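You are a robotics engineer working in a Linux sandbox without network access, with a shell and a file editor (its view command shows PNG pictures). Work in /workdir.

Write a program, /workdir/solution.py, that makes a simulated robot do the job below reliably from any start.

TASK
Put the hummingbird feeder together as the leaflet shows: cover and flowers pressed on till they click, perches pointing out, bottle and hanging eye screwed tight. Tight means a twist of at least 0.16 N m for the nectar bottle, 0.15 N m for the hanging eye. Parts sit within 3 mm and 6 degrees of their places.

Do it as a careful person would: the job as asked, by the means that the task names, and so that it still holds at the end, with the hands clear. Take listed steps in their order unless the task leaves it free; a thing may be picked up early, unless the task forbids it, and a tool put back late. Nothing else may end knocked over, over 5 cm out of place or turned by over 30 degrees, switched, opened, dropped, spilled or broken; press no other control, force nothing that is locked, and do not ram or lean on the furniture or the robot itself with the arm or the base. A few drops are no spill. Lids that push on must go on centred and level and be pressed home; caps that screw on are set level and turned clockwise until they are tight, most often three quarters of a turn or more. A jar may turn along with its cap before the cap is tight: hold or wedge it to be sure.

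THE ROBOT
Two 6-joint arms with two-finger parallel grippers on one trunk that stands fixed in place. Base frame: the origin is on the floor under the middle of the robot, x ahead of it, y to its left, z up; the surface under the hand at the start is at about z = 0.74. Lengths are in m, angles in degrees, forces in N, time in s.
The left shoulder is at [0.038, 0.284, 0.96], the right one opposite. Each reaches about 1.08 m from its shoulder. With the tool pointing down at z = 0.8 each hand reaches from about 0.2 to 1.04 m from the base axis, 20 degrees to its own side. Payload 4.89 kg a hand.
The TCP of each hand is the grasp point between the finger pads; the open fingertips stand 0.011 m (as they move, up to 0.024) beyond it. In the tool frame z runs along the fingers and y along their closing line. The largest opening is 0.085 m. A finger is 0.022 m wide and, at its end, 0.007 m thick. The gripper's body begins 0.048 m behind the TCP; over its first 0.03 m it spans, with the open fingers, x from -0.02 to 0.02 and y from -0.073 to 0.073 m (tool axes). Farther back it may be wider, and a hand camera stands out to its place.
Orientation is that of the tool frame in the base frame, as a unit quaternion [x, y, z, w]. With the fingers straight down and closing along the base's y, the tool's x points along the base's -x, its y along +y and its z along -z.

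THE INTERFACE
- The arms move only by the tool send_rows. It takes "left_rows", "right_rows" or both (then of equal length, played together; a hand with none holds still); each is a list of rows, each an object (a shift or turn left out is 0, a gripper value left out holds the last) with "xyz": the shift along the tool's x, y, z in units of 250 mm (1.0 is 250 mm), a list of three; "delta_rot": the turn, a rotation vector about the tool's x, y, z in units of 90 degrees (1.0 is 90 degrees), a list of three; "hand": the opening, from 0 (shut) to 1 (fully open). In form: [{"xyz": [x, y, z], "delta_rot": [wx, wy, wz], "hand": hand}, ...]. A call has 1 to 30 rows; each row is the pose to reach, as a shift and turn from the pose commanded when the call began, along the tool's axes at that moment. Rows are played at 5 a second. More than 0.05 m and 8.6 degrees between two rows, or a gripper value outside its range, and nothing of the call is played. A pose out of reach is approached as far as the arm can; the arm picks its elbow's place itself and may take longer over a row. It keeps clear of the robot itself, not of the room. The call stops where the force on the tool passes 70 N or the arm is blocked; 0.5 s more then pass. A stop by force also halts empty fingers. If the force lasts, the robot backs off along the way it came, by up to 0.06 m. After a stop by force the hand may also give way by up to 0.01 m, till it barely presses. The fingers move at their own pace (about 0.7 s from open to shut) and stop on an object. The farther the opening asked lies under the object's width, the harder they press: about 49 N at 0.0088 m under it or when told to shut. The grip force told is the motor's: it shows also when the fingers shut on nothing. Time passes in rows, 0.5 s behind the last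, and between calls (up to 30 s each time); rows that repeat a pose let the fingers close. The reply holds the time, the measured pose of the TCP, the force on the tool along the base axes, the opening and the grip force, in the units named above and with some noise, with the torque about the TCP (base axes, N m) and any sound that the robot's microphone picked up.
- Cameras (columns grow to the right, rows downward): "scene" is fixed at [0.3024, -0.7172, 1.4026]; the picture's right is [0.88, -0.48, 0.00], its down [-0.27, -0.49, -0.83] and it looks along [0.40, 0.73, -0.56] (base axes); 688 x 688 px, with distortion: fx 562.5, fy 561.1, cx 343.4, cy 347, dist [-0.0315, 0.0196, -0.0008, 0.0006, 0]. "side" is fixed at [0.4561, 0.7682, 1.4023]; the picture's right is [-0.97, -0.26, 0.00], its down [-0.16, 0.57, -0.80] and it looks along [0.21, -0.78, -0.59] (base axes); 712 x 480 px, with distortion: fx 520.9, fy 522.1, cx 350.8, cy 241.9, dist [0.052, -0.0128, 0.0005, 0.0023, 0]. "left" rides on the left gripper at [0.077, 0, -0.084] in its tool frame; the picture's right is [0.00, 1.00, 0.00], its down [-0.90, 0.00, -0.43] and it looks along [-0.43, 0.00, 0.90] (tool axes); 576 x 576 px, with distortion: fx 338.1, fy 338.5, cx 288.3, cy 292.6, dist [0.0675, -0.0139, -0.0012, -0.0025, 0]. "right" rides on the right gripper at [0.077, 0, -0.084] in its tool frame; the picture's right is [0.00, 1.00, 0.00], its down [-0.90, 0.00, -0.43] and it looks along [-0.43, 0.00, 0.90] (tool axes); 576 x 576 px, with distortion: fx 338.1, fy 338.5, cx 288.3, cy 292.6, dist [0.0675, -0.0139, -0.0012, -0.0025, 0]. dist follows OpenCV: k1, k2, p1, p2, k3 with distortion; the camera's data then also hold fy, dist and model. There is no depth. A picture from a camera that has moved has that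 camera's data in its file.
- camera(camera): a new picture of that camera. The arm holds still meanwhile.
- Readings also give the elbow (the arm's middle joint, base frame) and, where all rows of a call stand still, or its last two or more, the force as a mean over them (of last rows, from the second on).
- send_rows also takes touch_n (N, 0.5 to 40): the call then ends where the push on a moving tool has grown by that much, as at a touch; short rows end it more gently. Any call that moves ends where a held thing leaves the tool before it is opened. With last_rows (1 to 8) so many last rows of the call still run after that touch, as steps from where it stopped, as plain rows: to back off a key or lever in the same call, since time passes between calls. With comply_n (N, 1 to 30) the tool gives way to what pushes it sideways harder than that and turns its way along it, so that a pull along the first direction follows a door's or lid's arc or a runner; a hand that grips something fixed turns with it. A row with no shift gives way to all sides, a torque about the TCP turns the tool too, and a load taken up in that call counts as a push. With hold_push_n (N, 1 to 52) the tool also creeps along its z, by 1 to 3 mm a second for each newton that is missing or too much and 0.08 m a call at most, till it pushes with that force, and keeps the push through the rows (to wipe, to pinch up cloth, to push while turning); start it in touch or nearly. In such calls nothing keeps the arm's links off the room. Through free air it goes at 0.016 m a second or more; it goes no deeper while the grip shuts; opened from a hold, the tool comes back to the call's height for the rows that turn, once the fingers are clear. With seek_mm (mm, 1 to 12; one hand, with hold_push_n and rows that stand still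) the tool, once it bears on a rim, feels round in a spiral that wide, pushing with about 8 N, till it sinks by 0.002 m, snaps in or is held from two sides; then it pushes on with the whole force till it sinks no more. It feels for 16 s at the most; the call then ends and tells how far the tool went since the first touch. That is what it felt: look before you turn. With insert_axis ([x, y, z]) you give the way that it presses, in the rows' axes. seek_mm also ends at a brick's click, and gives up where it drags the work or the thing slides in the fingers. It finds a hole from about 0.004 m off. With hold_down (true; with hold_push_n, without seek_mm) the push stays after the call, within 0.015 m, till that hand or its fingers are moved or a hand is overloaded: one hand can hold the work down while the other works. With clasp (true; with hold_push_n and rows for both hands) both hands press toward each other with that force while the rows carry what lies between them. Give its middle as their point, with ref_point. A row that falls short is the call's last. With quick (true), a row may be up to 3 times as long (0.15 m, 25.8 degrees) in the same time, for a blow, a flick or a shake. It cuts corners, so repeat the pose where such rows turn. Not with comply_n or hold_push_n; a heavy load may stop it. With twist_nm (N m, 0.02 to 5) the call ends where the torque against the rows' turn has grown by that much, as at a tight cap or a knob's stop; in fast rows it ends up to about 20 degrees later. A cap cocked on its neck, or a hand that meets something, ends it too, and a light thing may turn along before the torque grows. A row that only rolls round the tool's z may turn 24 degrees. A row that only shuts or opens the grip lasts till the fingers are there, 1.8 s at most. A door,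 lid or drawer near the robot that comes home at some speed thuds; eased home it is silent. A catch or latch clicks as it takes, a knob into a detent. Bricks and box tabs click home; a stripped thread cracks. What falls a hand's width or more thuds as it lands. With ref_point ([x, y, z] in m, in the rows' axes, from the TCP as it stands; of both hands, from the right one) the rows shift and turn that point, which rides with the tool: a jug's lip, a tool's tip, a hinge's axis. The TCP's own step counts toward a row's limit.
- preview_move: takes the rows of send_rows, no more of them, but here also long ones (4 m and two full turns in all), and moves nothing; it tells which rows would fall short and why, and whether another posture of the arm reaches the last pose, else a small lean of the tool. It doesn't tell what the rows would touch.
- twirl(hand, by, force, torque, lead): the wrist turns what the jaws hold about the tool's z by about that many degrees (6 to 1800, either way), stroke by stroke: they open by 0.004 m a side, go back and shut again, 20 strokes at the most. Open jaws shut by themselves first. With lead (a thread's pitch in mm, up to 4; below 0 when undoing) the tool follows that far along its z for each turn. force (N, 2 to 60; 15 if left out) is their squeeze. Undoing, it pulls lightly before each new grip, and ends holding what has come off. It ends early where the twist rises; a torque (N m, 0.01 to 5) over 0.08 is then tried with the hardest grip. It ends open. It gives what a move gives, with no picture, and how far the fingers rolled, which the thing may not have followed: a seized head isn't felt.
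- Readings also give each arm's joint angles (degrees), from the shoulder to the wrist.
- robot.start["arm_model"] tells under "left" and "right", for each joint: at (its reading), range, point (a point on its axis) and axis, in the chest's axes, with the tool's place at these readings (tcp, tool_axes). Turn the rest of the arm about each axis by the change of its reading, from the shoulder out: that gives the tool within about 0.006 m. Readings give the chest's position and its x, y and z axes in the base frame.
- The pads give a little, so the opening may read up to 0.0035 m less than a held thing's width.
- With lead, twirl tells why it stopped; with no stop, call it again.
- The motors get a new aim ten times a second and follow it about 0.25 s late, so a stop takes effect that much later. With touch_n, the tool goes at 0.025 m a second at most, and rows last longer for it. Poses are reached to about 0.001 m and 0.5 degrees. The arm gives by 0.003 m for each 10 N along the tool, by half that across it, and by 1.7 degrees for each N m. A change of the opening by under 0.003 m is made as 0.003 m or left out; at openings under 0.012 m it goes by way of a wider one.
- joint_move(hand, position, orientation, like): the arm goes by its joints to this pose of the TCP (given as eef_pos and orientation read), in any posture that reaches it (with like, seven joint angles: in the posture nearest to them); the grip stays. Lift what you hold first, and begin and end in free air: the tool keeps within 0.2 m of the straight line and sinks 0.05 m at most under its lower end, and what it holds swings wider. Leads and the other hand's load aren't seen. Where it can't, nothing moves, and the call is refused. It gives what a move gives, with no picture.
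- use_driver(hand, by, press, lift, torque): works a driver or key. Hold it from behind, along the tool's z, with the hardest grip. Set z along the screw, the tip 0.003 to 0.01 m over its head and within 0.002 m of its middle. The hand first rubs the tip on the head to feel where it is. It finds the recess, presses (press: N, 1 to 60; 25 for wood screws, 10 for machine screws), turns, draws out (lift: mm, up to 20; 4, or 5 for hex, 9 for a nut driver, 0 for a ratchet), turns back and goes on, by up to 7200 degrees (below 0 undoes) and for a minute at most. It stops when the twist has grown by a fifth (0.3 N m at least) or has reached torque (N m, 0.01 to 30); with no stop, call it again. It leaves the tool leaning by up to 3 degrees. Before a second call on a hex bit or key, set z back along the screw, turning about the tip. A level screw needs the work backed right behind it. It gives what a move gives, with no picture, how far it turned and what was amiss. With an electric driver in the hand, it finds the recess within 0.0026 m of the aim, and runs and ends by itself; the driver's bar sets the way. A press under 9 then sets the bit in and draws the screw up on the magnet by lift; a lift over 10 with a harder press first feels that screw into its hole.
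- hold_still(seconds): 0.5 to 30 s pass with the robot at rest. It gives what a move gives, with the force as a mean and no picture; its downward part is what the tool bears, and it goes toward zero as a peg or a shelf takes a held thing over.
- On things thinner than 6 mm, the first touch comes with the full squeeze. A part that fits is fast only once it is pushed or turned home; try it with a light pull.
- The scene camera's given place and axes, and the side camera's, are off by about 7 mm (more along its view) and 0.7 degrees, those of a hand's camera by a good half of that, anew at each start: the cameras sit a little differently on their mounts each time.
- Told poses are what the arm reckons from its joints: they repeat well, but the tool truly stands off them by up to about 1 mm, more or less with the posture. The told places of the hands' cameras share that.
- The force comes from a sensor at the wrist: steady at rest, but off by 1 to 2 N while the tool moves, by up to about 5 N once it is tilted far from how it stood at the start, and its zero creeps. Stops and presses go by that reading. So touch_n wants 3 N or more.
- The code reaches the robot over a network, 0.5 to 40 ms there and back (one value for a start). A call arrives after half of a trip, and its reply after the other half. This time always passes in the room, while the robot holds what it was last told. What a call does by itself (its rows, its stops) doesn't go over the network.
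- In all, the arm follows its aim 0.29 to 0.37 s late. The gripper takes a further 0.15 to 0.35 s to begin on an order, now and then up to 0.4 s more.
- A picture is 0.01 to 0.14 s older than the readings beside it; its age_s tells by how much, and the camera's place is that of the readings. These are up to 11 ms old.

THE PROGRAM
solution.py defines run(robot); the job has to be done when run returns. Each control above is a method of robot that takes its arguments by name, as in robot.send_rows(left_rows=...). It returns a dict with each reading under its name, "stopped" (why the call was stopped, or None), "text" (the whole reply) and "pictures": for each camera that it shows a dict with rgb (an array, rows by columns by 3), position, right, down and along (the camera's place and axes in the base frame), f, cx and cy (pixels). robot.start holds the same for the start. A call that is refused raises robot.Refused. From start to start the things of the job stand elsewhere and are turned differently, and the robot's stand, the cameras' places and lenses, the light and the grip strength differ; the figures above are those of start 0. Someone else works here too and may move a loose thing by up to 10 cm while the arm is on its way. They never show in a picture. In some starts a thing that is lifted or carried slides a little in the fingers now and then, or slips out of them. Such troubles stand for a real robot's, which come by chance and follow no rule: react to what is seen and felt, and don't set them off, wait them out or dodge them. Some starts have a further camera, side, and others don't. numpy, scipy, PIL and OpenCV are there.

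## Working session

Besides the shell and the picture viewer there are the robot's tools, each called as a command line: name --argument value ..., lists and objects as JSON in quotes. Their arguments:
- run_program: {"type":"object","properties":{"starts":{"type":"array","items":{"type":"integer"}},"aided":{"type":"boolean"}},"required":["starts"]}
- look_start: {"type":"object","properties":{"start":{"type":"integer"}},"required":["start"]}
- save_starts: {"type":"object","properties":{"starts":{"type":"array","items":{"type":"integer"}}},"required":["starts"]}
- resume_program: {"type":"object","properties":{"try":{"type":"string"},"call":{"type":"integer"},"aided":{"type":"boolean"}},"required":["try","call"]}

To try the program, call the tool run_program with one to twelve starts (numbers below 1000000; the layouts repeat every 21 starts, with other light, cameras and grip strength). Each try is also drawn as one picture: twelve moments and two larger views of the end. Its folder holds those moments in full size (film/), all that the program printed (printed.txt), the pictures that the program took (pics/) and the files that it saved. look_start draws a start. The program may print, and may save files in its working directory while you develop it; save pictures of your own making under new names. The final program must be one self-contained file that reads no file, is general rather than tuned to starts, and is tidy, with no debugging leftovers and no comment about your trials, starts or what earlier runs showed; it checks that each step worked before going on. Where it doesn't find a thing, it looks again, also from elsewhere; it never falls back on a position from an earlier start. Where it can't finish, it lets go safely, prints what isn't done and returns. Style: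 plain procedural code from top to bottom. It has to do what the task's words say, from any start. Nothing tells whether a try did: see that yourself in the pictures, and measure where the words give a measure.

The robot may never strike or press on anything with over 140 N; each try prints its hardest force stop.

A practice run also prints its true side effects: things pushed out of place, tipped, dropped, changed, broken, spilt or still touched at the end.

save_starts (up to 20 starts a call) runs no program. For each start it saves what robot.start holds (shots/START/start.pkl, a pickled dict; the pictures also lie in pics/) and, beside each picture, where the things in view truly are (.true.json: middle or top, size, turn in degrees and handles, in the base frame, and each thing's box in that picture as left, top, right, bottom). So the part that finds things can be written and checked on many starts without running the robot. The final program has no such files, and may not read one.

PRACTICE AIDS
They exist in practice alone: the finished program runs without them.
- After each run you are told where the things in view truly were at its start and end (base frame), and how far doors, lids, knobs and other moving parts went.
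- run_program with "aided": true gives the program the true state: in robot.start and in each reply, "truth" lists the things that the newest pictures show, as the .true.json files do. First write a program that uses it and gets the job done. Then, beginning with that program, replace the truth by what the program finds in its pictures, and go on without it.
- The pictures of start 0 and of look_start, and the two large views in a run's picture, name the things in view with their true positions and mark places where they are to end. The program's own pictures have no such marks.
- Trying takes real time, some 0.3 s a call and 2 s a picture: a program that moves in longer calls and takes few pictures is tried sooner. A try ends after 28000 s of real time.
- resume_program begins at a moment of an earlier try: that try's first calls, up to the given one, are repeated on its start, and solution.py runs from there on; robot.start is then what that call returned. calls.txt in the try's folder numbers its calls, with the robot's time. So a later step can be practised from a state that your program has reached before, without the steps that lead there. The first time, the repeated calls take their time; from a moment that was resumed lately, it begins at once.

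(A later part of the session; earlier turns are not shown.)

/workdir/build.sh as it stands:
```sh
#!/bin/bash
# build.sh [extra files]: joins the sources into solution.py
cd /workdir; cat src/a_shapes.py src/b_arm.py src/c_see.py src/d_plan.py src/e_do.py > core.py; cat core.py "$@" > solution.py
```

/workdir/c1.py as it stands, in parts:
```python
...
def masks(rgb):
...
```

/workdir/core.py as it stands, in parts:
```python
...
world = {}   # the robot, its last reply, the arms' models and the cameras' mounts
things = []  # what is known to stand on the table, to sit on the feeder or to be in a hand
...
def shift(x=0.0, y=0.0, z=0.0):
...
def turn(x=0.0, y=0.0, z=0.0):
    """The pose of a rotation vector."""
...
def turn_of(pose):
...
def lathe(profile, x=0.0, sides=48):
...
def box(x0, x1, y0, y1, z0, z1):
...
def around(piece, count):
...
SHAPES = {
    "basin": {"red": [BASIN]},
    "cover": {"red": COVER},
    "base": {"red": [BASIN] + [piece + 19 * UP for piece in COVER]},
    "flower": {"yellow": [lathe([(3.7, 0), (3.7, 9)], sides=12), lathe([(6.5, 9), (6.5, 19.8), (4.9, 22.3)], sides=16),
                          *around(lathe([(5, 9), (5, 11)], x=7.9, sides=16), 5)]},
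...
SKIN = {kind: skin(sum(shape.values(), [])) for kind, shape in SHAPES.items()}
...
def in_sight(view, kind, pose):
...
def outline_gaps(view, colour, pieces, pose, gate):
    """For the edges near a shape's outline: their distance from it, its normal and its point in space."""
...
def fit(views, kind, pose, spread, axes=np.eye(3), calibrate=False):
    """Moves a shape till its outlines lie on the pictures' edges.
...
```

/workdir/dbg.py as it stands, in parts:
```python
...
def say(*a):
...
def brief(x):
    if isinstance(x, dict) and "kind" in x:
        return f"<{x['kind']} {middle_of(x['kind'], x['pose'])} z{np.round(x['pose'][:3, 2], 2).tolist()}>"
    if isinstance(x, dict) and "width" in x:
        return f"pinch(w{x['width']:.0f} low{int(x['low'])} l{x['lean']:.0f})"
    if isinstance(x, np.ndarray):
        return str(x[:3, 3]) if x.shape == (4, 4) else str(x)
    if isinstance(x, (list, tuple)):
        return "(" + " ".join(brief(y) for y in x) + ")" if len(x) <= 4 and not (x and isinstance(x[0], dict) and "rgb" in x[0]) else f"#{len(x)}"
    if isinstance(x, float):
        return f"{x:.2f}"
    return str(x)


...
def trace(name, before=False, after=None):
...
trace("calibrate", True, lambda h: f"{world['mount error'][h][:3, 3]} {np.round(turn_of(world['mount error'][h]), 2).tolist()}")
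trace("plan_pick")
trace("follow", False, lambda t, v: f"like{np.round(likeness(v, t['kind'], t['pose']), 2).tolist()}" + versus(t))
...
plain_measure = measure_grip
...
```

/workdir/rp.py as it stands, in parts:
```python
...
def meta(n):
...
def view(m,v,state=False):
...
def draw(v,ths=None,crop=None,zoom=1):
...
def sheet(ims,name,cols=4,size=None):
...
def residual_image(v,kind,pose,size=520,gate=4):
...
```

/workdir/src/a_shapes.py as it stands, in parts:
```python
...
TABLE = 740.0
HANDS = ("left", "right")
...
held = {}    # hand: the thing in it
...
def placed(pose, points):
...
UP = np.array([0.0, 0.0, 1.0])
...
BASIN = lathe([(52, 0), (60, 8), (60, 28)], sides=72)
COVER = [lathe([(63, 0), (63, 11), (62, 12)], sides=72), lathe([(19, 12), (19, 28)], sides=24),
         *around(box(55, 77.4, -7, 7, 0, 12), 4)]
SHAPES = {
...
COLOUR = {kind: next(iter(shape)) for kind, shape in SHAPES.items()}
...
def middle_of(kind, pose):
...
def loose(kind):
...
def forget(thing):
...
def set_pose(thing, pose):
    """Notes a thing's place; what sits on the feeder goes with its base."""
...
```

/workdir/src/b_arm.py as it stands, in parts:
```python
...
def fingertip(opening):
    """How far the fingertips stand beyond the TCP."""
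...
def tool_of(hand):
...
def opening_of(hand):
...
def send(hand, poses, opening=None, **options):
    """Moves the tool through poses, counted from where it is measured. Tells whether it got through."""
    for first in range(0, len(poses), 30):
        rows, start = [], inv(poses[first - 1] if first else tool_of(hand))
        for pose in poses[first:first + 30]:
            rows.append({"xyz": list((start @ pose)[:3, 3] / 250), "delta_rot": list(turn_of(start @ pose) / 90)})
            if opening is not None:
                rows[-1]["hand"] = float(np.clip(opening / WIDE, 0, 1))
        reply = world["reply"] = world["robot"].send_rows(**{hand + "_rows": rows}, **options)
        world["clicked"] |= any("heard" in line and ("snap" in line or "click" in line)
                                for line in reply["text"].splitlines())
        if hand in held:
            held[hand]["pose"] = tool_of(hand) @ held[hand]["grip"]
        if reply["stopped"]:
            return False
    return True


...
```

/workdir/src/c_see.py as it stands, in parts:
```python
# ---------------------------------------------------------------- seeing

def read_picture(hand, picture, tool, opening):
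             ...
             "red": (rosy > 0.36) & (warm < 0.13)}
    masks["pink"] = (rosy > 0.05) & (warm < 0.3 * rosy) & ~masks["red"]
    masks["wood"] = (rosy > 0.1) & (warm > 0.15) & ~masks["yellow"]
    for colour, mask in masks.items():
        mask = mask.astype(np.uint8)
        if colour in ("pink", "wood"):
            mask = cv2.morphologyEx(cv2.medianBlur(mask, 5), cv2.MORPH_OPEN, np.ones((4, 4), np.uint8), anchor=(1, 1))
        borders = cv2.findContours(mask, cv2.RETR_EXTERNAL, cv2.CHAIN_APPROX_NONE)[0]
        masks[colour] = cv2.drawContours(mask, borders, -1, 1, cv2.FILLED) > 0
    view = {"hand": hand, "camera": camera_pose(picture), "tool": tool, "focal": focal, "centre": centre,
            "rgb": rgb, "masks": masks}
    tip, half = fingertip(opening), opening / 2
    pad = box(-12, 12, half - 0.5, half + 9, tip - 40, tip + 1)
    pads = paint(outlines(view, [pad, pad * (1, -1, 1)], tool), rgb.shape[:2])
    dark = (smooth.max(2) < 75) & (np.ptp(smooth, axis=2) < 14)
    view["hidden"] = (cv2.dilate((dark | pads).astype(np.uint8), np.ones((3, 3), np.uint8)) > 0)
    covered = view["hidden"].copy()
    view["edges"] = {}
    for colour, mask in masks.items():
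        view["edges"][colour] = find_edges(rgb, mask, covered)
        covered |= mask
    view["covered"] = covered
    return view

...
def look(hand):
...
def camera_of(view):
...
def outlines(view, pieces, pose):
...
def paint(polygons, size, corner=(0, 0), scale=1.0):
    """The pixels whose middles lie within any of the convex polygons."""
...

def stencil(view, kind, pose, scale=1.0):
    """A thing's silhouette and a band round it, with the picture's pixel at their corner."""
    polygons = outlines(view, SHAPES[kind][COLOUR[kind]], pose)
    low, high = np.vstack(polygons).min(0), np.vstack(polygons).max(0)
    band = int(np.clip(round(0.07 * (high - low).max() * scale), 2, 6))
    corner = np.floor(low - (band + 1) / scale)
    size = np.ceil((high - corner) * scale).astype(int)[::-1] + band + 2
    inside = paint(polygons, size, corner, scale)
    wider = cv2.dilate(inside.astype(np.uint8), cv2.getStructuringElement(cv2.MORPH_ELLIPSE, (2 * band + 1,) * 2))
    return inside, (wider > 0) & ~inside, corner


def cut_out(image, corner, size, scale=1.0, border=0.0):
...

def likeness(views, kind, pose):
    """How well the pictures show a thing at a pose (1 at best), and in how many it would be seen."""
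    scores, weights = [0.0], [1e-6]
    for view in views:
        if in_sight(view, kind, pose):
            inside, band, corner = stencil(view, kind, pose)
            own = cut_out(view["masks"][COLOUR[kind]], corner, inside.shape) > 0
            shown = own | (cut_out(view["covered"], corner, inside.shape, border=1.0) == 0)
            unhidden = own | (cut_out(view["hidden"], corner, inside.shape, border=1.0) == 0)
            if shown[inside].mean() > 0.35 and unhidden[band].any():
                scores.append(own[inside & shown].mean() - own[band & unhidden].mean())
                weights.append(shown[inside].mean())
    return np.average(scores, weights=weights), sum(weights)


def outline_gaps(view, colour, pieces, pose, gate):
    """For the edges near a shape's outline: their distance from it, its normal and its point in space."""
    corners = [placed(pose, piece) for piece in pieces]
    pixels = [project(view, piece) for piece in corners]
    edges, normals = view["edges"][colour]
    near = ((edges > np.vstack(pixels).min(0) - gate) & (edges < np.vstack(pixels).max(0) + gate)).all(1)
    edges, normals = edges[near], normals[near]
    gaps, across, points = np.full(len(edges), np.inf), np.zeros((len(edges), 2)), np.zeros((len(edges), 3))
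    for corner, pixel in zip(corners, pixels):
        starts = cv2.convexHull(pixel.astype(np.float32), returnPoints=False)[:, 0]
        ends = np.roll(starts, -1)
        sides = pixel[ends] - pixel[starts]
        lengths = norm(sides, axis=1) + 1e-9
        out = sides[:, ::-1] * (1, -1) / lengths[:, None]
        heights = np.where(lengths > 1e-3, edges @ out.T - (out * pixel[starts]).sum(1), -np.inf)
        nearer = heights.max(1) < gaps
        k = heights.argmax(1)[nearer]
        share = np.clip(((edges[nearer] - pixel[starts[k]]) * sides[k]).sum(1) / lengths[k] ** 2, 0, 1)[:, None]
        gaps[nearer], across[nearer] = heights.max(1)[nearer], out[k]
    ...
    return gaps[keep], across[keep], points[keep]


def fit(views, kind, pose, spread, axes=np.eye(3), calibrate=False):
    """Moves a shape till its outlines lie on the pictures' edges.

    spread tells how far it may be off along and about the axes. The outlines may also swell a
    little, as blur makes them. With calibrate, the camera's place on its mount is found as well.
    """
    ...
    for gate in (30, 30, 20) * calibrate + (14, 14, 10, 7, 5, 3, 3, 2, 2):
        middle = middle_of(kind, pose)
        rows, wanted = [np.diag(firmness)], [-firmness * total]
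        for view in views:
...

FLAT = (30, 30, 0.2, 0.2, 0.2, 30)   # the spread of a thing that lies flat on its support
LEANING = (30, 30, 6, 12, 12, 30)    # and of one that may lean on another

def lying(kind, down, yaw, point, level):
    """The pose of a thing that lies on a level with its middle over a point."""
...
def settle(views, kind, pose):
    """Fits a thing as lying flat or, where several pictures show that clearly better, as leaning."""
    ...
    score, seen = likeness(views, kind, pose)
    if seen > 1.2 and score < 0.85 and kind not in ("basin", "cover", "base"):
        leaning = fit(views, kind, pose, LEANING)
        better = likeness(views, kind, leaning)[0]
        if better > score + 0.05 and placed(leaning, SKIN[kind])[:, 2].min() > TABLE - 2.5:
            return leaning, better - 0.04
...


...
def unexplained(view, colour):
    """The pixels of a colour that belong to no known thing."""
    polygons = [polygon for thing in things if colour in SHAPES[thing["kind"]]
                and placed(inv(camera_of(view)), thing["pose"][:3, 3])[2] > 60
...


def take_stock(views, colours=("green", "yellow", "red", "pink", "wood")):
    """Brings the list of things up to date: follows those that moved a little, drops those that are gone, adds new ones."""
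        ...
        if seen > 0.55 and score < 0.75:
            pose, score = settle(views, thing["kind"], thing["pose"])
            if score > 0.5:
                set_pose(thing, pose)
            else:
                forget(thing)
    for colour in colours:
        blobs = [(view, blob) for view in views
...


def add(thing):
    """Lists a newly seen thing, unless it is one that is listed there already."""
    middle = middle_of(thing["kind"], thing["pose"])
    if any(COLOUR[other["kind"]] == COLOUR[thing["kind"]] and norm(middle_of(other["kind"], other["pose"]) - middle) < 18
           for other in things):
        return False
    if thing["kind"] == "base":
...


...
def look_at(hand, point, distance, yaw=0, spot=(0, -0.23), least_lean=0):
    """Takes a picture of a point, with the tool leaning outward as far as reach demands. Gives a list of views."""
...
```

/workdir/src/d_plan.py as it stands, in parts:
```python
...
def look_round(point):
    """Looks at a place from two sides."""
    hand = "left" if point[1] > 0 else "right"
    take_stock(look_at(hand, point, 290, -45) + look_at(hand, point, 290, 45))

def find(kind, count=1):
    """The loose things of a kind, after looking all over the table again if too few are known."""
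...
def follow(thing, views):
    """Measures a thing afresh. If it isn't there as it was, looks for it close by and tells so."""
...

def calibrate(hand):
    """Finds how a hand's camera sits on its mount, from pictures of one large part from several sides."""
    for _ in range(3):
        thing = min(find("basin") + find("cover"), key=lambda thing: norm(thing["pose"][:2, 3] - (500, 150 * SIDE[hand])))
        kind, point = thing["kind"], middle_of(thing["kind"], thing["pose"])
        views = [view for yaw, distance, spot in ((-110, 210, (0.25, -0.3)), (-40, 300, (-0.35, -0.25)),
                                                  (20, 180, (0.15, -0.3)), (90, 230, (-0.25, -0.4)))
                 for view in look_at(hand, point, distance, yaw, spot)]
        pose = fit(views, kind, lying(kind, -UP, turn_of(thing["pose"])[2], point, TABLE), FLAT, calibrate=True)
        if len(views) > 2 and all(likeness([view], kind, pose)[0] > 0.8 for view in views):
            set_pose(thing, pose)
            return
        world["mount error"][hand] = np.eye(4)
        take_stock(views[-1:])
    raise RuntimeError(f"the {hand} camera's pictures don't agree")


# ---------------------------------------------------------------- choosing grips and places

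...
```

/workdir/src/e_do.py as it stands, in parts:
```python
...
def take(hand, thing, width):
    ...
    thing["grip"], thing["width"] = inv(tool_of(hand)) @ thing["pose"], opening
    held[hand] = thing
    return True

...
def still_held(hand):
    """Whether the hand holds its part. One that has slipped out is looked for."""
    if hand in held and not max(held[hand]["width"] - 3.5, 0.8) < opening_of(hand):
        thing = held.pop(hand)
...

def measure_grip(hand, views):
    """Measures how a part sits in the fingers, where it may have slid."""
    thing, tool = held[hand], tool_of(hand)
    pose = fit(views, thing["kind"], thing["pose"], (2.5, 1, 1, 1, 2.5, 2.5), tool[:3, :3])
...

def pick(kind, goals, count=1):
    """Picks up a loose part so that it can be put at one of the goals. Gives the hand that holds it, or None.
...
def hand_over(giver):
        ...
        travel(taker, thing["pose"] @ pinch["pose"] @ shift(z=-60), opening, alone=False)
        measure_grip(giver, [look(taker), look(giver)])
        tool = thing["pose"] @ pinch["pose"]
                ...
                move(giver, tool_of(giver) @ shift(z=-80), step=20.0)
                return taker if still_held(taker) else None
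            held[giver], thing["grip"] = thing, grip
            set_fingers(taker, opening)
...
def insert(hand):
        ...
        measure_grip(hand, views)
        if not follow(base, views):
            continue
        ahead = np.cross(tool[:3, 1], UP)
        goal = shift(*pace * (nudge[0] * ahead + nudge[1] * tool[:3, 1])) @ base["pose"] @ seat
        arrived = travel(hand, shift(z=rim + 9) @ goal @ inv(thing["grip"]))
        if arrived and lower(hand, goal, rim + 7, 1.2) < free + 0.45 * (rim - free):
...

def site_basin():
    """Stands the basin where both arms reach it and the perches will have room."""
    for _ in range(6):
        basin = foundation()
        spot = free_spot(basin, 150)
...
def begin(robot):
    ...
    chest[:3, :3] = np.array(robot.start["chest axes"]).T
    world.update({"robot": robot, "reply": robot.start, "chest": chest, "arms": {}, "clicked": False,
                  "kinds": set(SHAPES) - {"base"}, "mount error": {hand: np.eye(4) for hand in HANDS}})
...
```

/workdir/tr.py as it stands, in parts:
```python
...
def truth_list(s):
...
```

View /workdir/v/a.png

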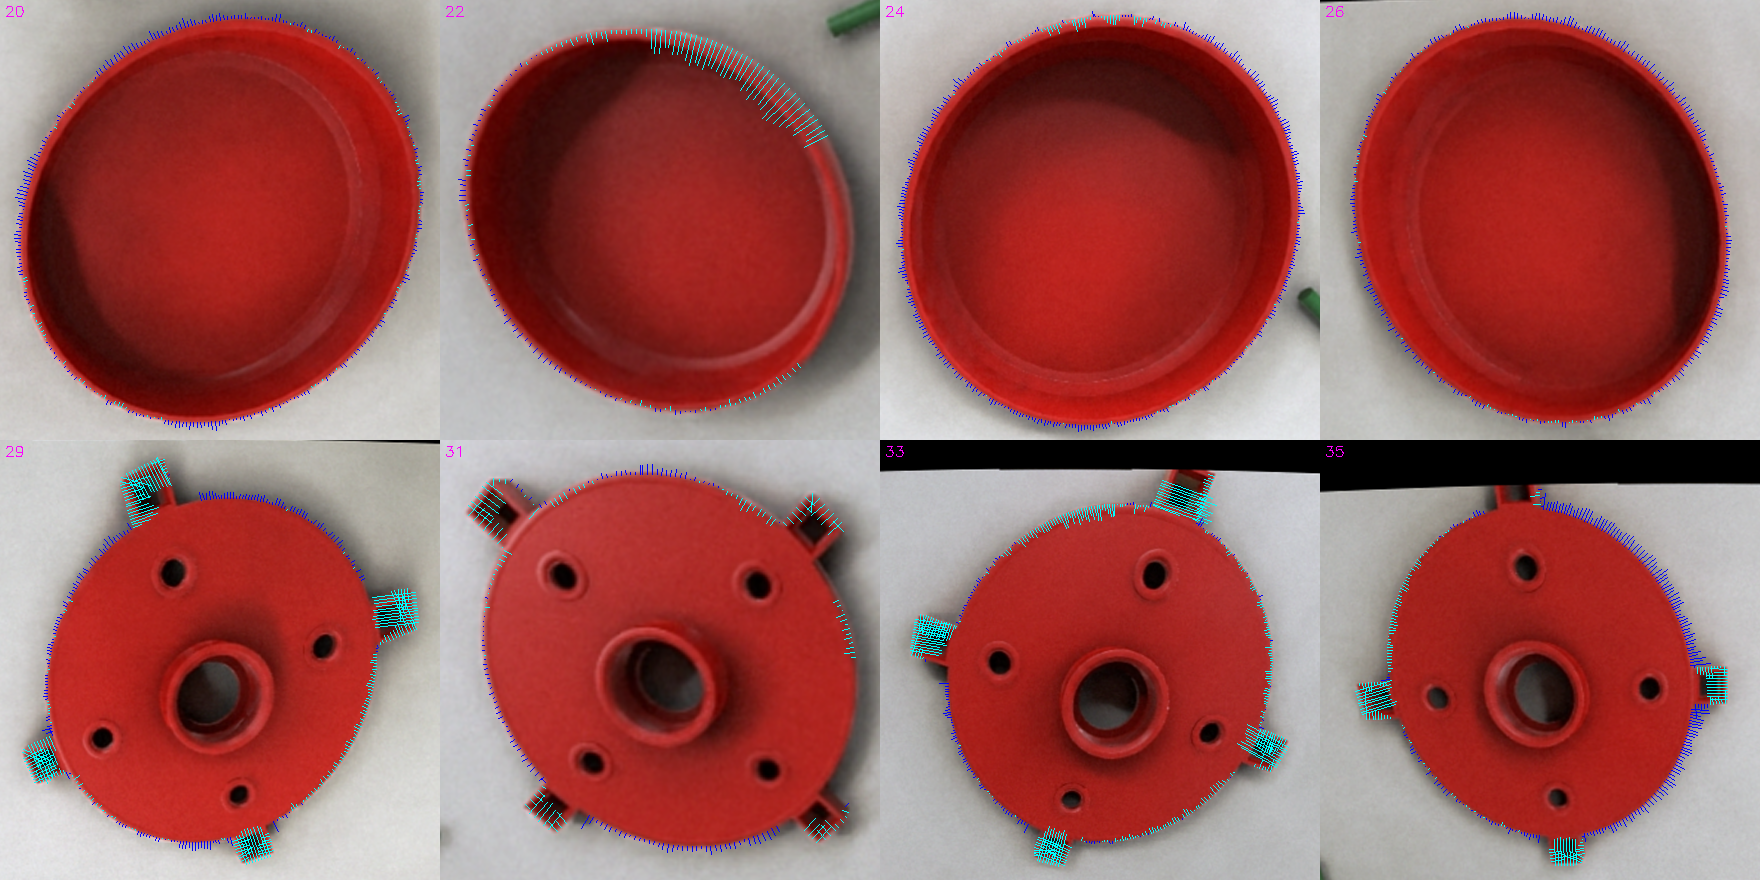

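```bash
cd /workdir && cat > k2.py <<'EOF'
from rp import *
import core
from scipy.optimize import minimize
m=meta(21); m2=meta(22)
true={t['kind']:t['pose'] for t in map(to_thing,truth_list(0)) if t}
vs=[view(m,v) for v in m['views'][:24] if v['hand']=='left']+[view(m2,v) for v in m2['views'][12:19] if v['hand']=='left']
vs=[v for v in vs if in_sight(v,'cover',true['cover'])]
print(len(vs))
def model(w,ro,z0,z1,R,top):
    return [lathe([(R, 0), (R, top-1), (R-1, top)], sides=72), lathe([(19, 12), (19, 28)], sides=24),*around(box(55, ro, -w, w, z0, z1), 4)]
def cost(x,show=False):
    SHAPES['cover']['red']=model(*x)
    world['mount error']['left']=shift(-1.7,.8,2.9)@turn(-.23,.28,.03)
    p=fit(vs,'cover',true['cover'],(30,30,.02,.05,.05,30),calibrate=True)
    g=np.concatenate([outline_gaps(v,'red',SHAPES['cover']['red'],p,4)[0] for v in vs])
    c=np.log1p(((g-np.median(g))/0.5)**2).mean()
    e=world['mount error']['left']
    if show: print(np.round(x,2),round(c,4),round(np.median(g),2),round(g.std(),2),e[:3,3].round(2),turn_of(e).round(2),p[:3,3].round(2),flush=True)
    return c
x=np.array([6.3,76.5,0,12,63,12.])
best=cost(x,True)
for step in (0.6,0.3,0.15):
    for i in range(6):
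        for d in (1,-1):
            while True:
                y=x.copy();y[i]+=d*step*(2 if i in(2,3,5) else 1);c=cost(y)
                if c<best-5e-4: best,x=c,y
                else: break
    cost(x,True)
EOF
python3 k2.py
```

```text
17
[ 6.3 76.5  0.  12.  63.  12. ] 0.6143 0.61 0.59 [-1.55  0.05  3.38] [-0.31  0.22  0.01] [738.19 211.9  740.  ]
[ 6.3 76.5  0.  10.8 63.  12. ] 0.6108 0.63 0.58 [-1.65 -0.06  3.48] [-0.31  0.24  0.01] [738.2  211.88 740.  ]
[ 6.6 76.8  0.6 10.8 63.3 11.4] 0.5236 0.35 0.53 [-1.64 -0.05  3.59] [-0.29  0.24  0.  ] [738.27 211.93 740.  ]
[ 6.6  76.8   0.   10.8  63.45 11.4 ] 0.5073 0.24 0.53 [-1.73  0.01  3.41] [-0.29  0.26  0.  ] [738.3  211.93 740.  ]
```

```bash
cd /workdir && python3 - <<'EOF'
p='src/a_shapes.py'; s=open(p).read()
s=s.replace('''COVER = [lathe([(63, 0), (63, 11), (62, 12)], sides=72), lathe([(19, 12), (19, 28)], sides=24),
         *around(box(55, 77.4, -7, 7, 0, 12), 4)]''','''COVER = [lathe([(63.4, 0), (63.4, 10.5), (62, 12)], sides=72), lathe([(19, 12), (19, 28)], sides=24),
         *around(box(55, 76.8, -6.6, 6.6, 0, 11.5), 4)]''')
open(p,'w').write(s)
EOF
./build.sh dbg.py; python3 - <<'EOF'
from rp import *
m=meta(22)
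ims=[]
for n in (65,73,164,188):
    v=view(m,n,True); th=[t for t in things if 'grip' in t][0]
    t=[t for t in v['truth'] if t['name']=='feeder cover'][0]
    p=th['pose']
    for i in range(2): p=fit([v],'cover',p,(2.5,1,4,1,2.5,2.5),v['tool'][:3,:3])
    print(n,(middle_of('cover',p)-np.array(t['centre'])*1000).round(1),p[:3,2].round(3),t['tilt'],world['mount error'][v['hand']][:3,3].round(1), v['tool'][:3,3])
    ims.append(residual_image(v,'cover',p,440))
sheet(ims,'a',4)
EOF
```

```text
65 [ 1.3  0.9 -1.5] [0.009 0.002 1.   ] 0 [-0.2  0.3  4.3] [627.4 -29.7 877.5]
73 [ 1.6  0.5 -1. ] [ 0.005 -0.001  1.   ] 0 [-0.2  0.3  4.3] [629.3 -27.3 875.1]
164 [-0.3 -0.2  2.3] [0.012 0.007 1.   ] 1 [-0.1 -2.4 -0.7] [577.1  59.1 875.5]
188 [-0.7 -0.6  1.9] [-0.006  0.006  1.   ] 0 [-0.1 -2.4 -0.7] [608.5  41.7 875.6]
```

View /workdir/v/a.png

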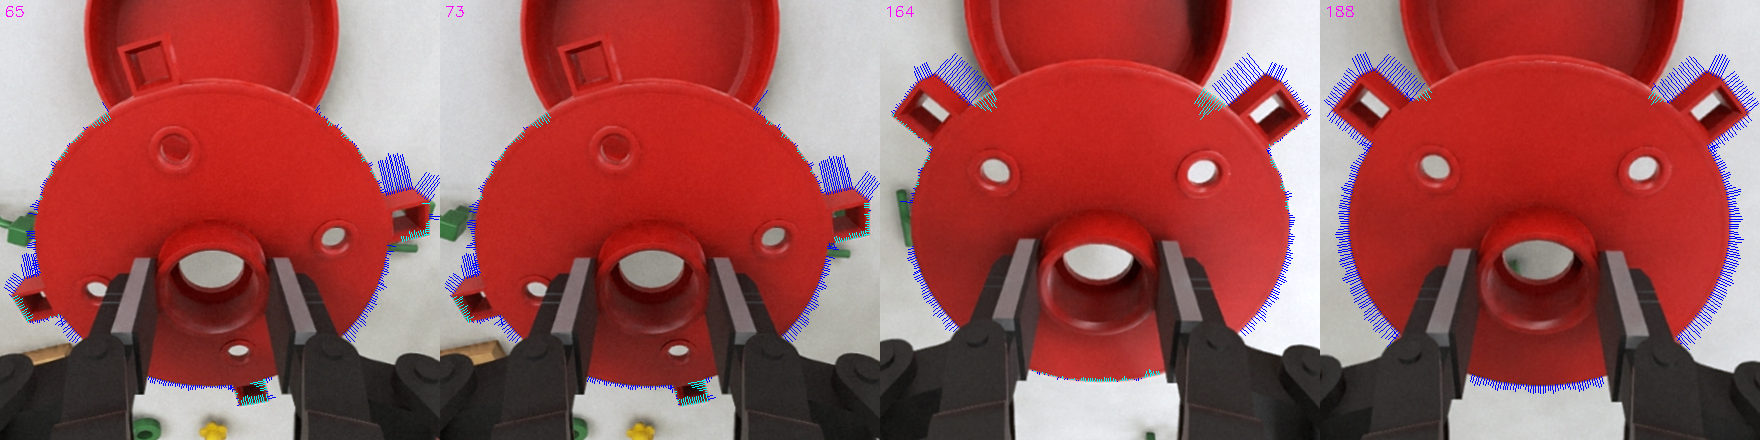

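```bash
cd /workdir && python3 - <<'EOF'
from rp import *
m=meta(22)
print([v['n'] for v in m['views'] if 230<v['n']<266])
ims=[]
for n in (238,262):
    n=min((v['n'] for v in m['views']),key=lambda k:abs(k-n))
    v=view(m,n,True); ims.append(draw(v))
    mk=np.full(v['rgb'].shape,200,np.uint8)
    for c,rgb in (('pink',(255,130,255)),('wood',(160,90,0)),('red',(255,0,0)),('yellow',(255,255,0)),('green',(0,255,0))): mk[v['masks'][c]]=rgb
    mk[v['hidden']]=0; ims.append(mk)
sheet(ims,'a',4,440)
EOF
```

```text
[232, 234, 236, 238, 242, 244, 246, 248, 251, 253, 255, 257, 262, 264]
```

View /workdir/v/a.png

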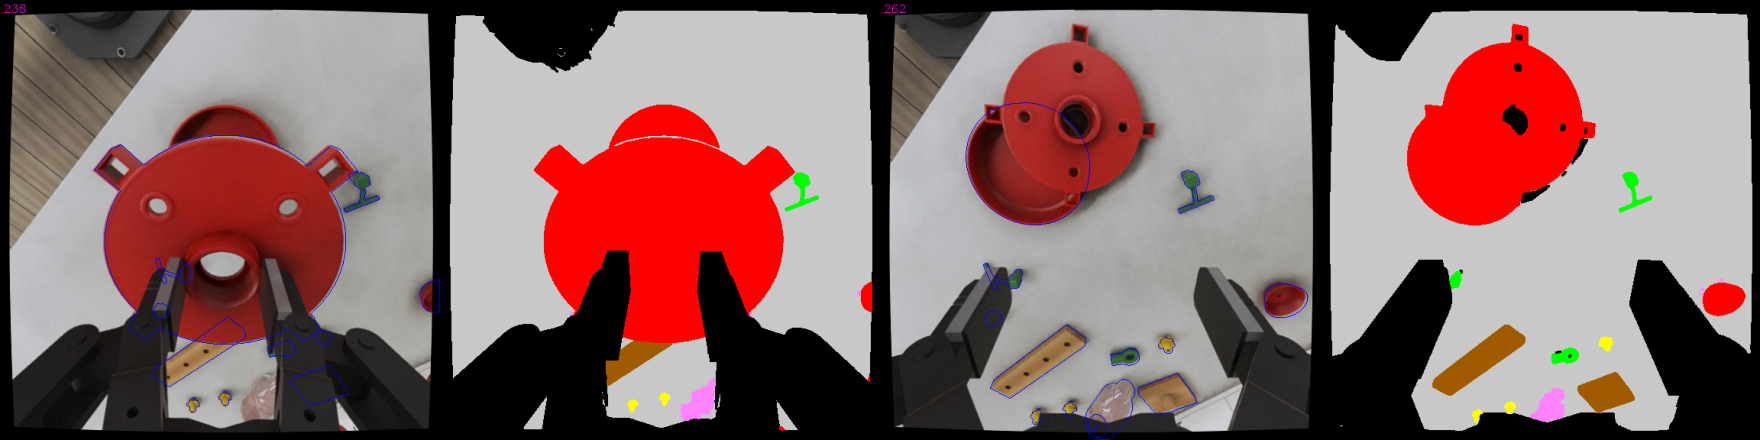

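```bash
cd /workdir && python3 - <<'EOF'
def sub(p,a,b,n=1):
    s=open(p).read(); assert s.count(a)>=1,(p,a); open(p,'w').write(s.replace(a,b))
def between(p,a,b,new):
    s=open(p).read(); i=s.index(a); j=s.index(b,i); open(p,'w').write(s[:i]+new+s[j:])
sub('src/a_shapes.py','box(55, 76.8, -6.6, 6.6, 0, 11.5)','box(55, 77.2, -7, 7, 0, 12)')
sub('src/a_shapes.py','(63.4, 0), (63.4, 10.5)','(63.3, 0), (63.3, 10.5)')
c='src/c_see.py'
sub(c,'''        masks[colour] = cv2.drawContours(mask, borders, -1, 1, cv2.FILLED) > 0
''','''        masks[colour] = cv2.drawContours(mask, borders, -1, 1, cv2.FILLED) > 0
    masks["pink"] &= ~masks["red"]
''')
between(c,'def likeness','def outline_gaps','''def same_place(thing, kind, pose):
    return COLOUR[thing["kind"]] == COLOUR[kind] and norm(middle_of(thing["kind"], thing["pose"]) - middle_of(kind, pose)) < 16


def silhouettes(view, colour, listed):
    """The outlines of what the listed things have of a colour."""
    return [polygon for thing in listed
            if colour in SHAPES[thing["kind"]] and placed(inv(camera_of(view)), thing["pose"][:3, 3])[2] > 60
            for polygon in outlines(view, SHAPES[thing["kind"]][colour], thing["pose"])]


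def likeness(views, kind, pose):
    """How well the pictures show a thing at a pose (1 at best), and in how many it would be seen."""
    scores, weights = [0.0], [1e-6]
    others = [thing for thing in things if not same_place(thing, kind, pose)]
    for view in views:
        if in_sight(view, kind, pose):
            inside, band, corner = stencil(view, kind, pose)
            own = cut_out(view["masks"][COLOUR[kind]], corner, inside.shape) > 0
            clear = ~grown(paint(silhouettes(view, COLOUR[kind], others), inside.shape, corner), 2)
            shown = clear & (own | (cut_out(view["covered"], corner, inside.shape, border=1.0) == 0))
            band &= clear & (own | (cut_out(view["hidden"], corner, inside.shape, border=1.0) == 0))
            if shown[inside].mean() > 0.3 and band.any():
                scores.append(own[inside & shown].mean() - own[band].mean())
                weights.append(shown[inside].mean())
    return np.average(scores, weights=weights), sum(weights)


''')
sub(c,'''def stencil(view''','''def grown(mask, radius):
    return cv2.dilate(mask.astype(np.uint8), cv2.getStructuringElement(cv2.MORPH_ELLIPSE, (2 * radius + 1,) * 2)) > 0


def stencil(view''')
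sub(c,'''    wider = cv2.dilate(inside.astype(np.uint8), cv2.getStructuringElement(cv2.MORPH_ELLIPSE, (2 * band + 1,) * 2))
    return inside, (wider > 0) & ~inside, corner''','''    return inside, grown(inside, band) & ~inside, corner''')
sub(c,'''(cv2.dilate((dark | pads).astype(np.uint8), np.ones((3, 3), np.uint8)) > 0)''','''grown(dark | pads, 1)''')
between(c,'    polygons = [polygon for thing in things if colour','def take_stock','''    return view["masks"][colour] & ~grown(paint(silhouettes(view, colour, things), view["hidden"].shape), 3)


''')
between(c,'    middle = middle_of(thing["kind"], thing["pose"])\n    if any(COLOUR','        return False','''    if any(same_place(other, thing["kind"], thing["pose"]) for other in things):
''')
sub(c,'''            if score > 0.5:
                set_pose(thing, pose)
            else:
                forget(thing)''','''            if score > 0.55:
                set_pose(thing, pose)
            elif score < 0.35:
                forget(thing)''')
sub(c,'kind not in ("basin", "cover", "base")','kind not in ("basin", "base")')
sub(c,'def fit(views, kind, pose, spread, axes=np.eye(3), calibrate=False):','def fit(views, kind, pose, spread, axes=np.eye(3), pivot=None, calibrate=False):')
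sub(c,'''    spread tells how far it may be off along and about the axes. The outlines may also swell a
    little, as blur makes them. With calibrate, the camera's place on its mount is found as well.''','''    spread tells how far it may be off along the axes and about them, through its middle or a pivot.
    The outlines may also swell a little, as blur makes them. With calibrate, the camera's place on
    its mount is found as well.''')
sub(c,'''        middle = middle_of(kind, pose)
        rows, wanted''','''        middle = middle_of(kind, pose) if pivot is None else pivot
        rows, wanted''')
sub(c,'FLAT = (30, 30, 0.2, 0.2, 0.2, 30) ','FLAT = (30, 30, 0.05, 0.05, 0.05, 30)')
sub(c,'LEANING = (30, 30, 6, 12, 12, 30) ','LEANING = (30, 30, 6, 12, 12, 30)    ')
d='src/d_plan.py'
sub(d,'''    hand = "left" if point[1] > 0 else "right"
    take_stock''','''    hand = next(iter(held), "left" if point[1] > 0 else "right")
    take_stock''')
between(d,'def calibrate','# ------','''def calibrate(hand):
    """Finds how a hand's camera sits on its mount, from pictures of one large part from near and far and all sides."""
    for _ in range(3):
        thing = min(find("basin") + find("cover"), key=lambda thing: norm(thing["pose"][:2, 3] - (500, 0)))
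        kind, point = thing["kind"], middle_of(thing["kind"], thing["pose"])
        views = [view for yaw, distance, spot in ((-135, 170, (0, -0.3)), (-90, 310, (-0.1, -0.4)), (-45, 170, (0.25, -0.3)),
                                                  (45, 170, (0, -0.3)), (90, 310, (0.1, -0.4)), (135, 170, (-0.25, -0.3)))
                 for view in look_at(hand, point, distance, yaw, spot)]
        pose = fit(views, kind, lying(kind, -UP, turn_of(thing["pose"])[2], point, TABLE), FLAT, calibrate=True)
        if len(views) > 3 and all(likeness([view], kind, pose)[0] > 0.8 for view in views):
            set_pose(thing, pose)
            return
        world["mount error"][hand] = np.eye(4)
        take_stock(views[-1:])
    raise RuntimeError(f"the {hand} camera's pictures don't agree")


''')
e='src/e_do.py'
between(e,'def measure_grip','def pick(','''def measure_grip(hand, views, slack=0.05):
    """Measures how a part sits in the fingers. It may have slid down and swung between the pads, and be off by slack."""
    thing, tool = held[hand], tool_of(hand)
    sideways = np.cross(tool[:3, 1], UP) / norm(np.cross(tool[:3, 1], UP))
    axes = np.c_[sideways, tool[:3, 1], np.cross(sideways, tool[:3, 1])]
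    pivot = placed(tool, (fingertip(thing["width"]) - 6) * UP)
    pose = fit(views, thing["kind"], thing["pose"], (slack, 0.3 + slack, 4, 0.1 + slack, 1.5, 1 + slack), axes, pivot)
    thing["pose"], thing["grip"] = pose, inv(tool) @ pose


''')
sub(e,'measure_grip(giver, [look(taker), look(giver)])','measure_grip(giver, [look(taker), look(giver)], 2)')
sub(e,'''                return taker if still_held(taker) else None
''','''                if not still_held(taker):
                    return None
                measure_grip(taker, [look(taker)], 1)
                return taker
''')
sub(e,'''    if hand in held and not max(held[hand]["width"] - 3.5, 0.8) < opening_of(hand):''','''    if hand in held and (world["slipped"] or opening_of(hand) < max(held[hand]["width"] - 3.5, 0.8)):''')
sub(e,'''    held[hand] = thing
    return True''','''    held[hand], world["slipped"] = thing, False
    return True''')
sub(e,'"clicked": False,','"clicked": False, "slipped": False,')
sub(e,'''        if not follow(base, views):
            continue
''','''        if not follow(base, views):
            if not loose(base["kind"]):
                return None
            continue
''')
sub(e,'''        site_basin()
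''','''        site_basin()
        for hand in HANDS:
            calibrate(hand)
''')
sub('src/b_arm.py','''        if reply["stopped"]:
            return False''','''        if reply["stopped"]:
            world["slipped"] |= "left the tool" in reply["stopped"]
            return False''')
sub('dbg.py','''def measure_grip(hand, views):
    old = held[hand]["grip"]
    plain_measure(hand, views)''','''def measure_grip(hand, views, *a):
    old = held[hand]["grip"]
    plain_measure(hand, views, *a)''')
sub('dbg.py','trace("plan_pick")','''plain_plan = plan_pick


def plan_pick(choice, hands, goals, near=None):
    t = time.process_time()
    plan = plain_plan(choice, hands, goals, near)
    if near is None or plan is None:
        say("plan_pick", len(choice), len(goals), brief(plan), f"{time.process_time() - t:.1f}s")
    return plan

''')
sub('dbg.py','''len(x) <= 4 and not (x and isinstance(x[0], dict) and "rgb" in x[0])''','''len(x) <= 4 and not (x and isinstance(x[0], dict) and "rgb" in x[0]) and not (x and isinstance(x[0], np.ndarray))''')
EOF
./build.sh dbg.py; python3 v3.py 21; python3 - <<'EOF'
from rp import *
m=meta(22)
vs=[view(m,262,True),view(m,264)]
take_stock(vs)
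for t in things:
    if t['kind'] in('cover','basin','moat'): print(t['kind'],middle_of(t['kind'],t['pose']).round(1),t['pose'][:3,2].round(2),t.get('score'))
print([t for t in vs[0]['truth'] if 'cover' in t['name'] or 'basin' in t['name']])
EOF
```

```text
21 0.4581780433654785
    moat [901.  77. 748.] 0.83  [-1.9 -0.3 -0. ] 0 
    basin [715. -23. 754.] 0.86  [0.  3.5 0. ] 0 
    cover [736. 212. 754.] 0.89  [-1.5 -0.3  0.1] 0 
3.1805777549743652
    perch [886. 311. 754.] 0.75  [ 0.4 -1.4 -0. ] 0 0
    perch [589. 343. 754.] 0.76  [ 1.7 -1.9 -0. ] 0 1
    perch [ 616. -162.  754.] 0.79  [-1.1  0.7  0. ] 0 0
    perch [690.  80. 754.] 0.69  [-1.6 -0.3 -0. ] 0 2
    eye [ 841. -156.  747.] 0.80  [-1.5  0.1 -0. ] 0 
    flower [ 868. -310.  751.] 0.81  [-0.6  0.6 -0. ] 0 
    flower [860. -89. 751.] 0.73  [-1.1 -0.1 -0. ] 0 
    flower [ 843. -369.  751.] 0.73  [-0.4  0.7 -0. ] 0 
    flower [ 648. -229.  751.] 0.82  [-1.1  1.  -0. ] 0 
    moat [903.  77. 748.] 0.89  [-0.3 -0.5 -0. ] 0 
    basin [713. -27. 754.] 0.96  [-2.   0.1 -0. ] 0 
    cover [737. 211. 754.] 0.90  [ 0.2 -1.2 -0. ] 0 
    bottle [ 896. -244.  768.] 0.68  [-0.9  1.2  0. ] 1 
    bottle holder [ 966. -170.  753.] 0.89 bottle [ 68.9  75.  -15. ] 90 
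    flower holder [ 753. -266.  747.] 0.82  [-2.4 -1.1 -0.1] 0 
moat [898.6  75.8 748.2] [ 0. -0.  1.] 0.9336924336940241
basin [551.6 -23.5 753.7] [-0. -0.  1.] 0.5750354865206264
cover [552.   39.4 754. ] [0. 0. 1.] 0.5713586384413681
[{'name': 'nectar basin', 'centre': [0.551, -0.024, 0.754], 'size': [0.12, 0.12, 0.028], 'yaw': -6.0, 'tilt': 0, 'foot_top_z': [0.74, 0.768]}, {'name': 'feeder cover', 'centre': [0.554, 0.043, 0.771], 'size': [0.155, 0.155, 0.028], 'yaw': -141.0, 'tilt': 16, 'foot_top_z': [0.727, 0.816]}]
```

```bash
cd /workdir && python3 - <<'EOF'
from rp import *
m=meta(22)
vs=[view(m,262,True),view(m,264)]
take_stock(vs)
t=loose('cover')[0]; p=t['pose']; print(likeness(vs,'cover',p))
for i in range(4):
    p=fit(vs,'cover',p,LEANING); print(middle_of('cover',p).round(1),p[:3,2].round(2),likeness(vs,'cover',p),placed(p,SKIN['cover'])[:,2].min())
sheet([residual_image(v,'cover',p,440) for v in vs],'a')
EOF
```

```text
(np.float64(0.5713586384413681), np.float64(1.2271810441764655))
[554.6  43.9 771.3] [-0.    0.31  0.95] (np.float64(0.0), 1e-06) 734.0077333442507
[554.6  44.  771.6] [-0.01  0.31  0.95] (np.float64(0.0), 1e-06) 734.0667149661466
[554.6  44.  771.6] [-0.01  0.31  0.95] (np.float64(0.0), 1e-06) 734.0847598310995
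[554.6  44.  771.6] [-0.01  0.31  0.95] (np.float64(0.0), 1e-06) 734.0987916607259
```

```bash
cd /workdir && cat > ed.py <<'EOF'
def sub(p,a,b):
    s=open(p).read(); assert s.count(a)>=1,(p,a); open(p,'w').write(s.replace(a,b))
def swap(p,a,b,new):
    s=open(p).read(); i=s.index(a); j=s.index(b,i+1) if b else len(s); open(p,'w').write(s[:i]+new+s[j:])
A,B,C,D,E=['/workdir/src/'+n+'.py' for n in ('a_shapes','b_arm','c_see','d_plan','e_do')]
EOF
python3 - <<'EOF'
from ed import *
sub(C,'placed(leaning, SKIN[kind])[:, 2].min() > TABLE - 2.5:','placed(leaning, SKIN[kind])[:, 2].min() > TABLE - 2 - 0.04 * np.ptp(SKIN[kind]):')
swap(C,'            pose, score = settle(views, thing["kind"], thing["pose"])\n','    for colour in colours:','''            forget(thing)
            pose, score = settle(views, thing["kind"], thing["pose"])
            if score > 0.35:
                things.append(thing)
                set_pose(thing, pose if score > 0.55 else thing["pose"])
''')
EOF
./build.sh dbg.py
```

```text
(no output)
```

run_program --starts '[0]' --aided true

```text
start 0: the program ran to its end; ended at 744 s after 408 calls; force stops 0; side effects: none; picture: runs/023_start0/film.png
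truly, at the start (base frame, m): nectar basin middle [0.715, -0.027, 0.754], turned 3.0 degrees; perch middle [0.617, -0.163, 0.754], turned -125.0 degrees; perch middle [0.692, 0.08, 0.754], turned -19.0 degrees; perch middle [0.587, 0.345, 0.754], turned 158.0 degrees; perch middle [0.886, 0.312, 0.754], turned 180.0 degrees; ant moat middle [0.903, 0.077, 0.748], turned 119.0 degrees; feeder cover middle [0.737, 0.212, 0.754], turned -87.0 degrees; feeding flower middle [0.861, -0.089, 0.751], turned 107.0 degrees; feeding flower middle [0.869, -0.311, 0.751], turned 94.0 degrees; feeding flower middle [0.843, -0.37, 0.751], turned 21.0 degrees; feeding flower middle [0.649, -0.23, 0.751], turned 84.0 degrees; nectar bottle middle [0.897, -0.245, 0.768], turned -68.0 degrees; hanging eye middle [0.843, -0.156, 0.747], turned 140.0 degrees; flower holder middle [0.755, -0.265, 0.747], turned -90.0 degrees
truly, at the end (base frame, m): nectar basin middle [0.571, -0.012, 0.754], turned 8.0 degrees; perch middle [0.659, -0.022, 0.772], turned -7.0 degrees; perch middle [0.561, -0.1, 0.772], turned -97.0 degrees; perch middle [0.582, 0.076, 0.772], turned 83.0 degrees; perch middle [0.483, -0.002, 0.772], turned 173.0 degrees; ant moat middle [0.903, 0.077, 0.748], turned 119.0 degrees; feeder cover middle [0.571, -0.012, 0.773], turned -97.0 degrees; feeding flower middle [0.566, -0.057, 0.775], turned 126.0 degrees; feeding flower middle [0.526, -0.007, 0.775], turned 106.0 degrees; feeding flower middle [0.576, 0.033, 0.775], turned 18.0 degrees; feeding flower middle [0.616, -0.017, 0.775], turned 96.0 degrees; nectar bottle middle [0.571, -0.012, 0.834], turned -118.0 degrees; hanging eye middle [0.843, -0.156, 0.747], turned 140.0 degrees; flower holder middle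 [0.755, -0.265, 0.747], turned -90.0 degrees
387|681s]   add <bottle [590.1 -28.5 768. ] z[0.57, 0.82, 0.0]> -> True 0.56 err[ 19.1 -16.5 -66. ] tilt0 yaw-118.0
[387|681s]  /look_round -> None 
[387|681s] /pick -> None 
[387|681s] pick bottle #24 1
[387|681s]  plan_pick 1 24 None 1.1s
[387|681s]  plan_pick 1 0 None 4.6s
[387|681s]  forget <bottle [590.1 -28.5 768. ] z[0.57, 0.82, 0.0]> -> None 
[387|681s]  look_round [590.1 -28.5 768. ]
[391|695s]   add <bottle [564.4 -23.1 768. ] z[-0.8, -0.6, -0.0]> -> True 0.65 err[ -6.6 -11.1 -66. ] tilt0 yaw-118.0
[391|695s]  /look_round -> None 
[391|695s] /pick -> None 
[391|695s] pick bottle #24 1
[391|695s]  plan_pick 1 24 None 0.8s
[391|695s]  plan_pick 1 0 None 2.4s
[391|695s]  forget <bottle [564.4 -23.1 768. ] z[-0.8, -0.6, -0.0]> -> None 
[391|695s]  look_round [564.4 -23.1 768. ]
[395|705s]   forget <base [571.3 -12.  764.9] z[0.01, -0.01, 1.0]> -> None 
[395|705s]   add <bottle [567.6  -0.5 768. ] z[-0.32, 0.95, -0.0]> -> True 0.56 err[ -3.4  11.5 -66. ] tilt0 yaw-118.0
[395|705s]  /look_round -> None 
[395|705s] /pick -> None 
[395|705s] pick bottle #24 1
[395|705s]  plan_pick 1 24 None 0.6s
[395|705s]  plan_pick 1 0 None 2.2s
[395|705s]  forget <bottle [567.6  -0.5 768. ] z[-0.32, 0.95, -0.0]> -> None 
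[395|705s]  look_round [567.6  -0.5 768. ]
[399|716s]   forget <base [571.1 -11.8 764.9] z[0.01, -0.01, 1.0]> -> None 
[399|716s]   add <bottle [559.7  -9.6 768. ] z[-0.9, 0.43, 0.0]> -> True 0.56 err[-11.3   2.4 -66. ] tilt0 yaw-118.0
[399|716s]  /look_round -> None 
[399|716s] /pick -> None 
[399|716s] pick bottle #24 1
[399|716s]  plan_pick 1 24 None 0.5s
[399|716s]  plan_pick 1 0 None 2.4s
[399|716s]  forget <bottle [559.7  -9.6 768. ] z[-0.9, 0.43, 0.0]> -> None 
[399|716s]  look_round [559.7  -9.6 768. ]
[403|726s]   forget <base [571.  -12.  764.9] z[0.01, -0.01, 1.0]> -> None 
[403|726s]   add <bottle [593.2 -32.4 768. ] z[0.65, 0.76, 0.0]> -> True 0.58 err[ 22.2 -20.4 -66. ] tilt0 yaw-118.0
[403|726s]  /look_round -> None 
[403|726s] /pick -> None 
[403|726s] pick bottle #24 1
[403|726s]  plan_pick 1 24 None 1.2s
[403|726s]  plan_pick 1 0 None 5.0s
[403|726s]  forget <bottle [593.2 -32.4 768. ] z[0.65, 0.76, 0.0]> -> None 
[403|726s]  look_round [593.2 -32.4 768. ]
[407|740s]   add <bottle [559.8 -11.4 768. ] z[-0.98, -0.22, -0.0]> -> True 0.65 err[-11.2   0.6 -66. ] tilt0 yaw-118.0
[407|740s]  /look_round -> None 
[407|740s] /pick -> None 
Stopped: the bottle can't be fixed in its place. Not mounted: bottle, moat, eye.
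[408|744s] end cpu 55
```

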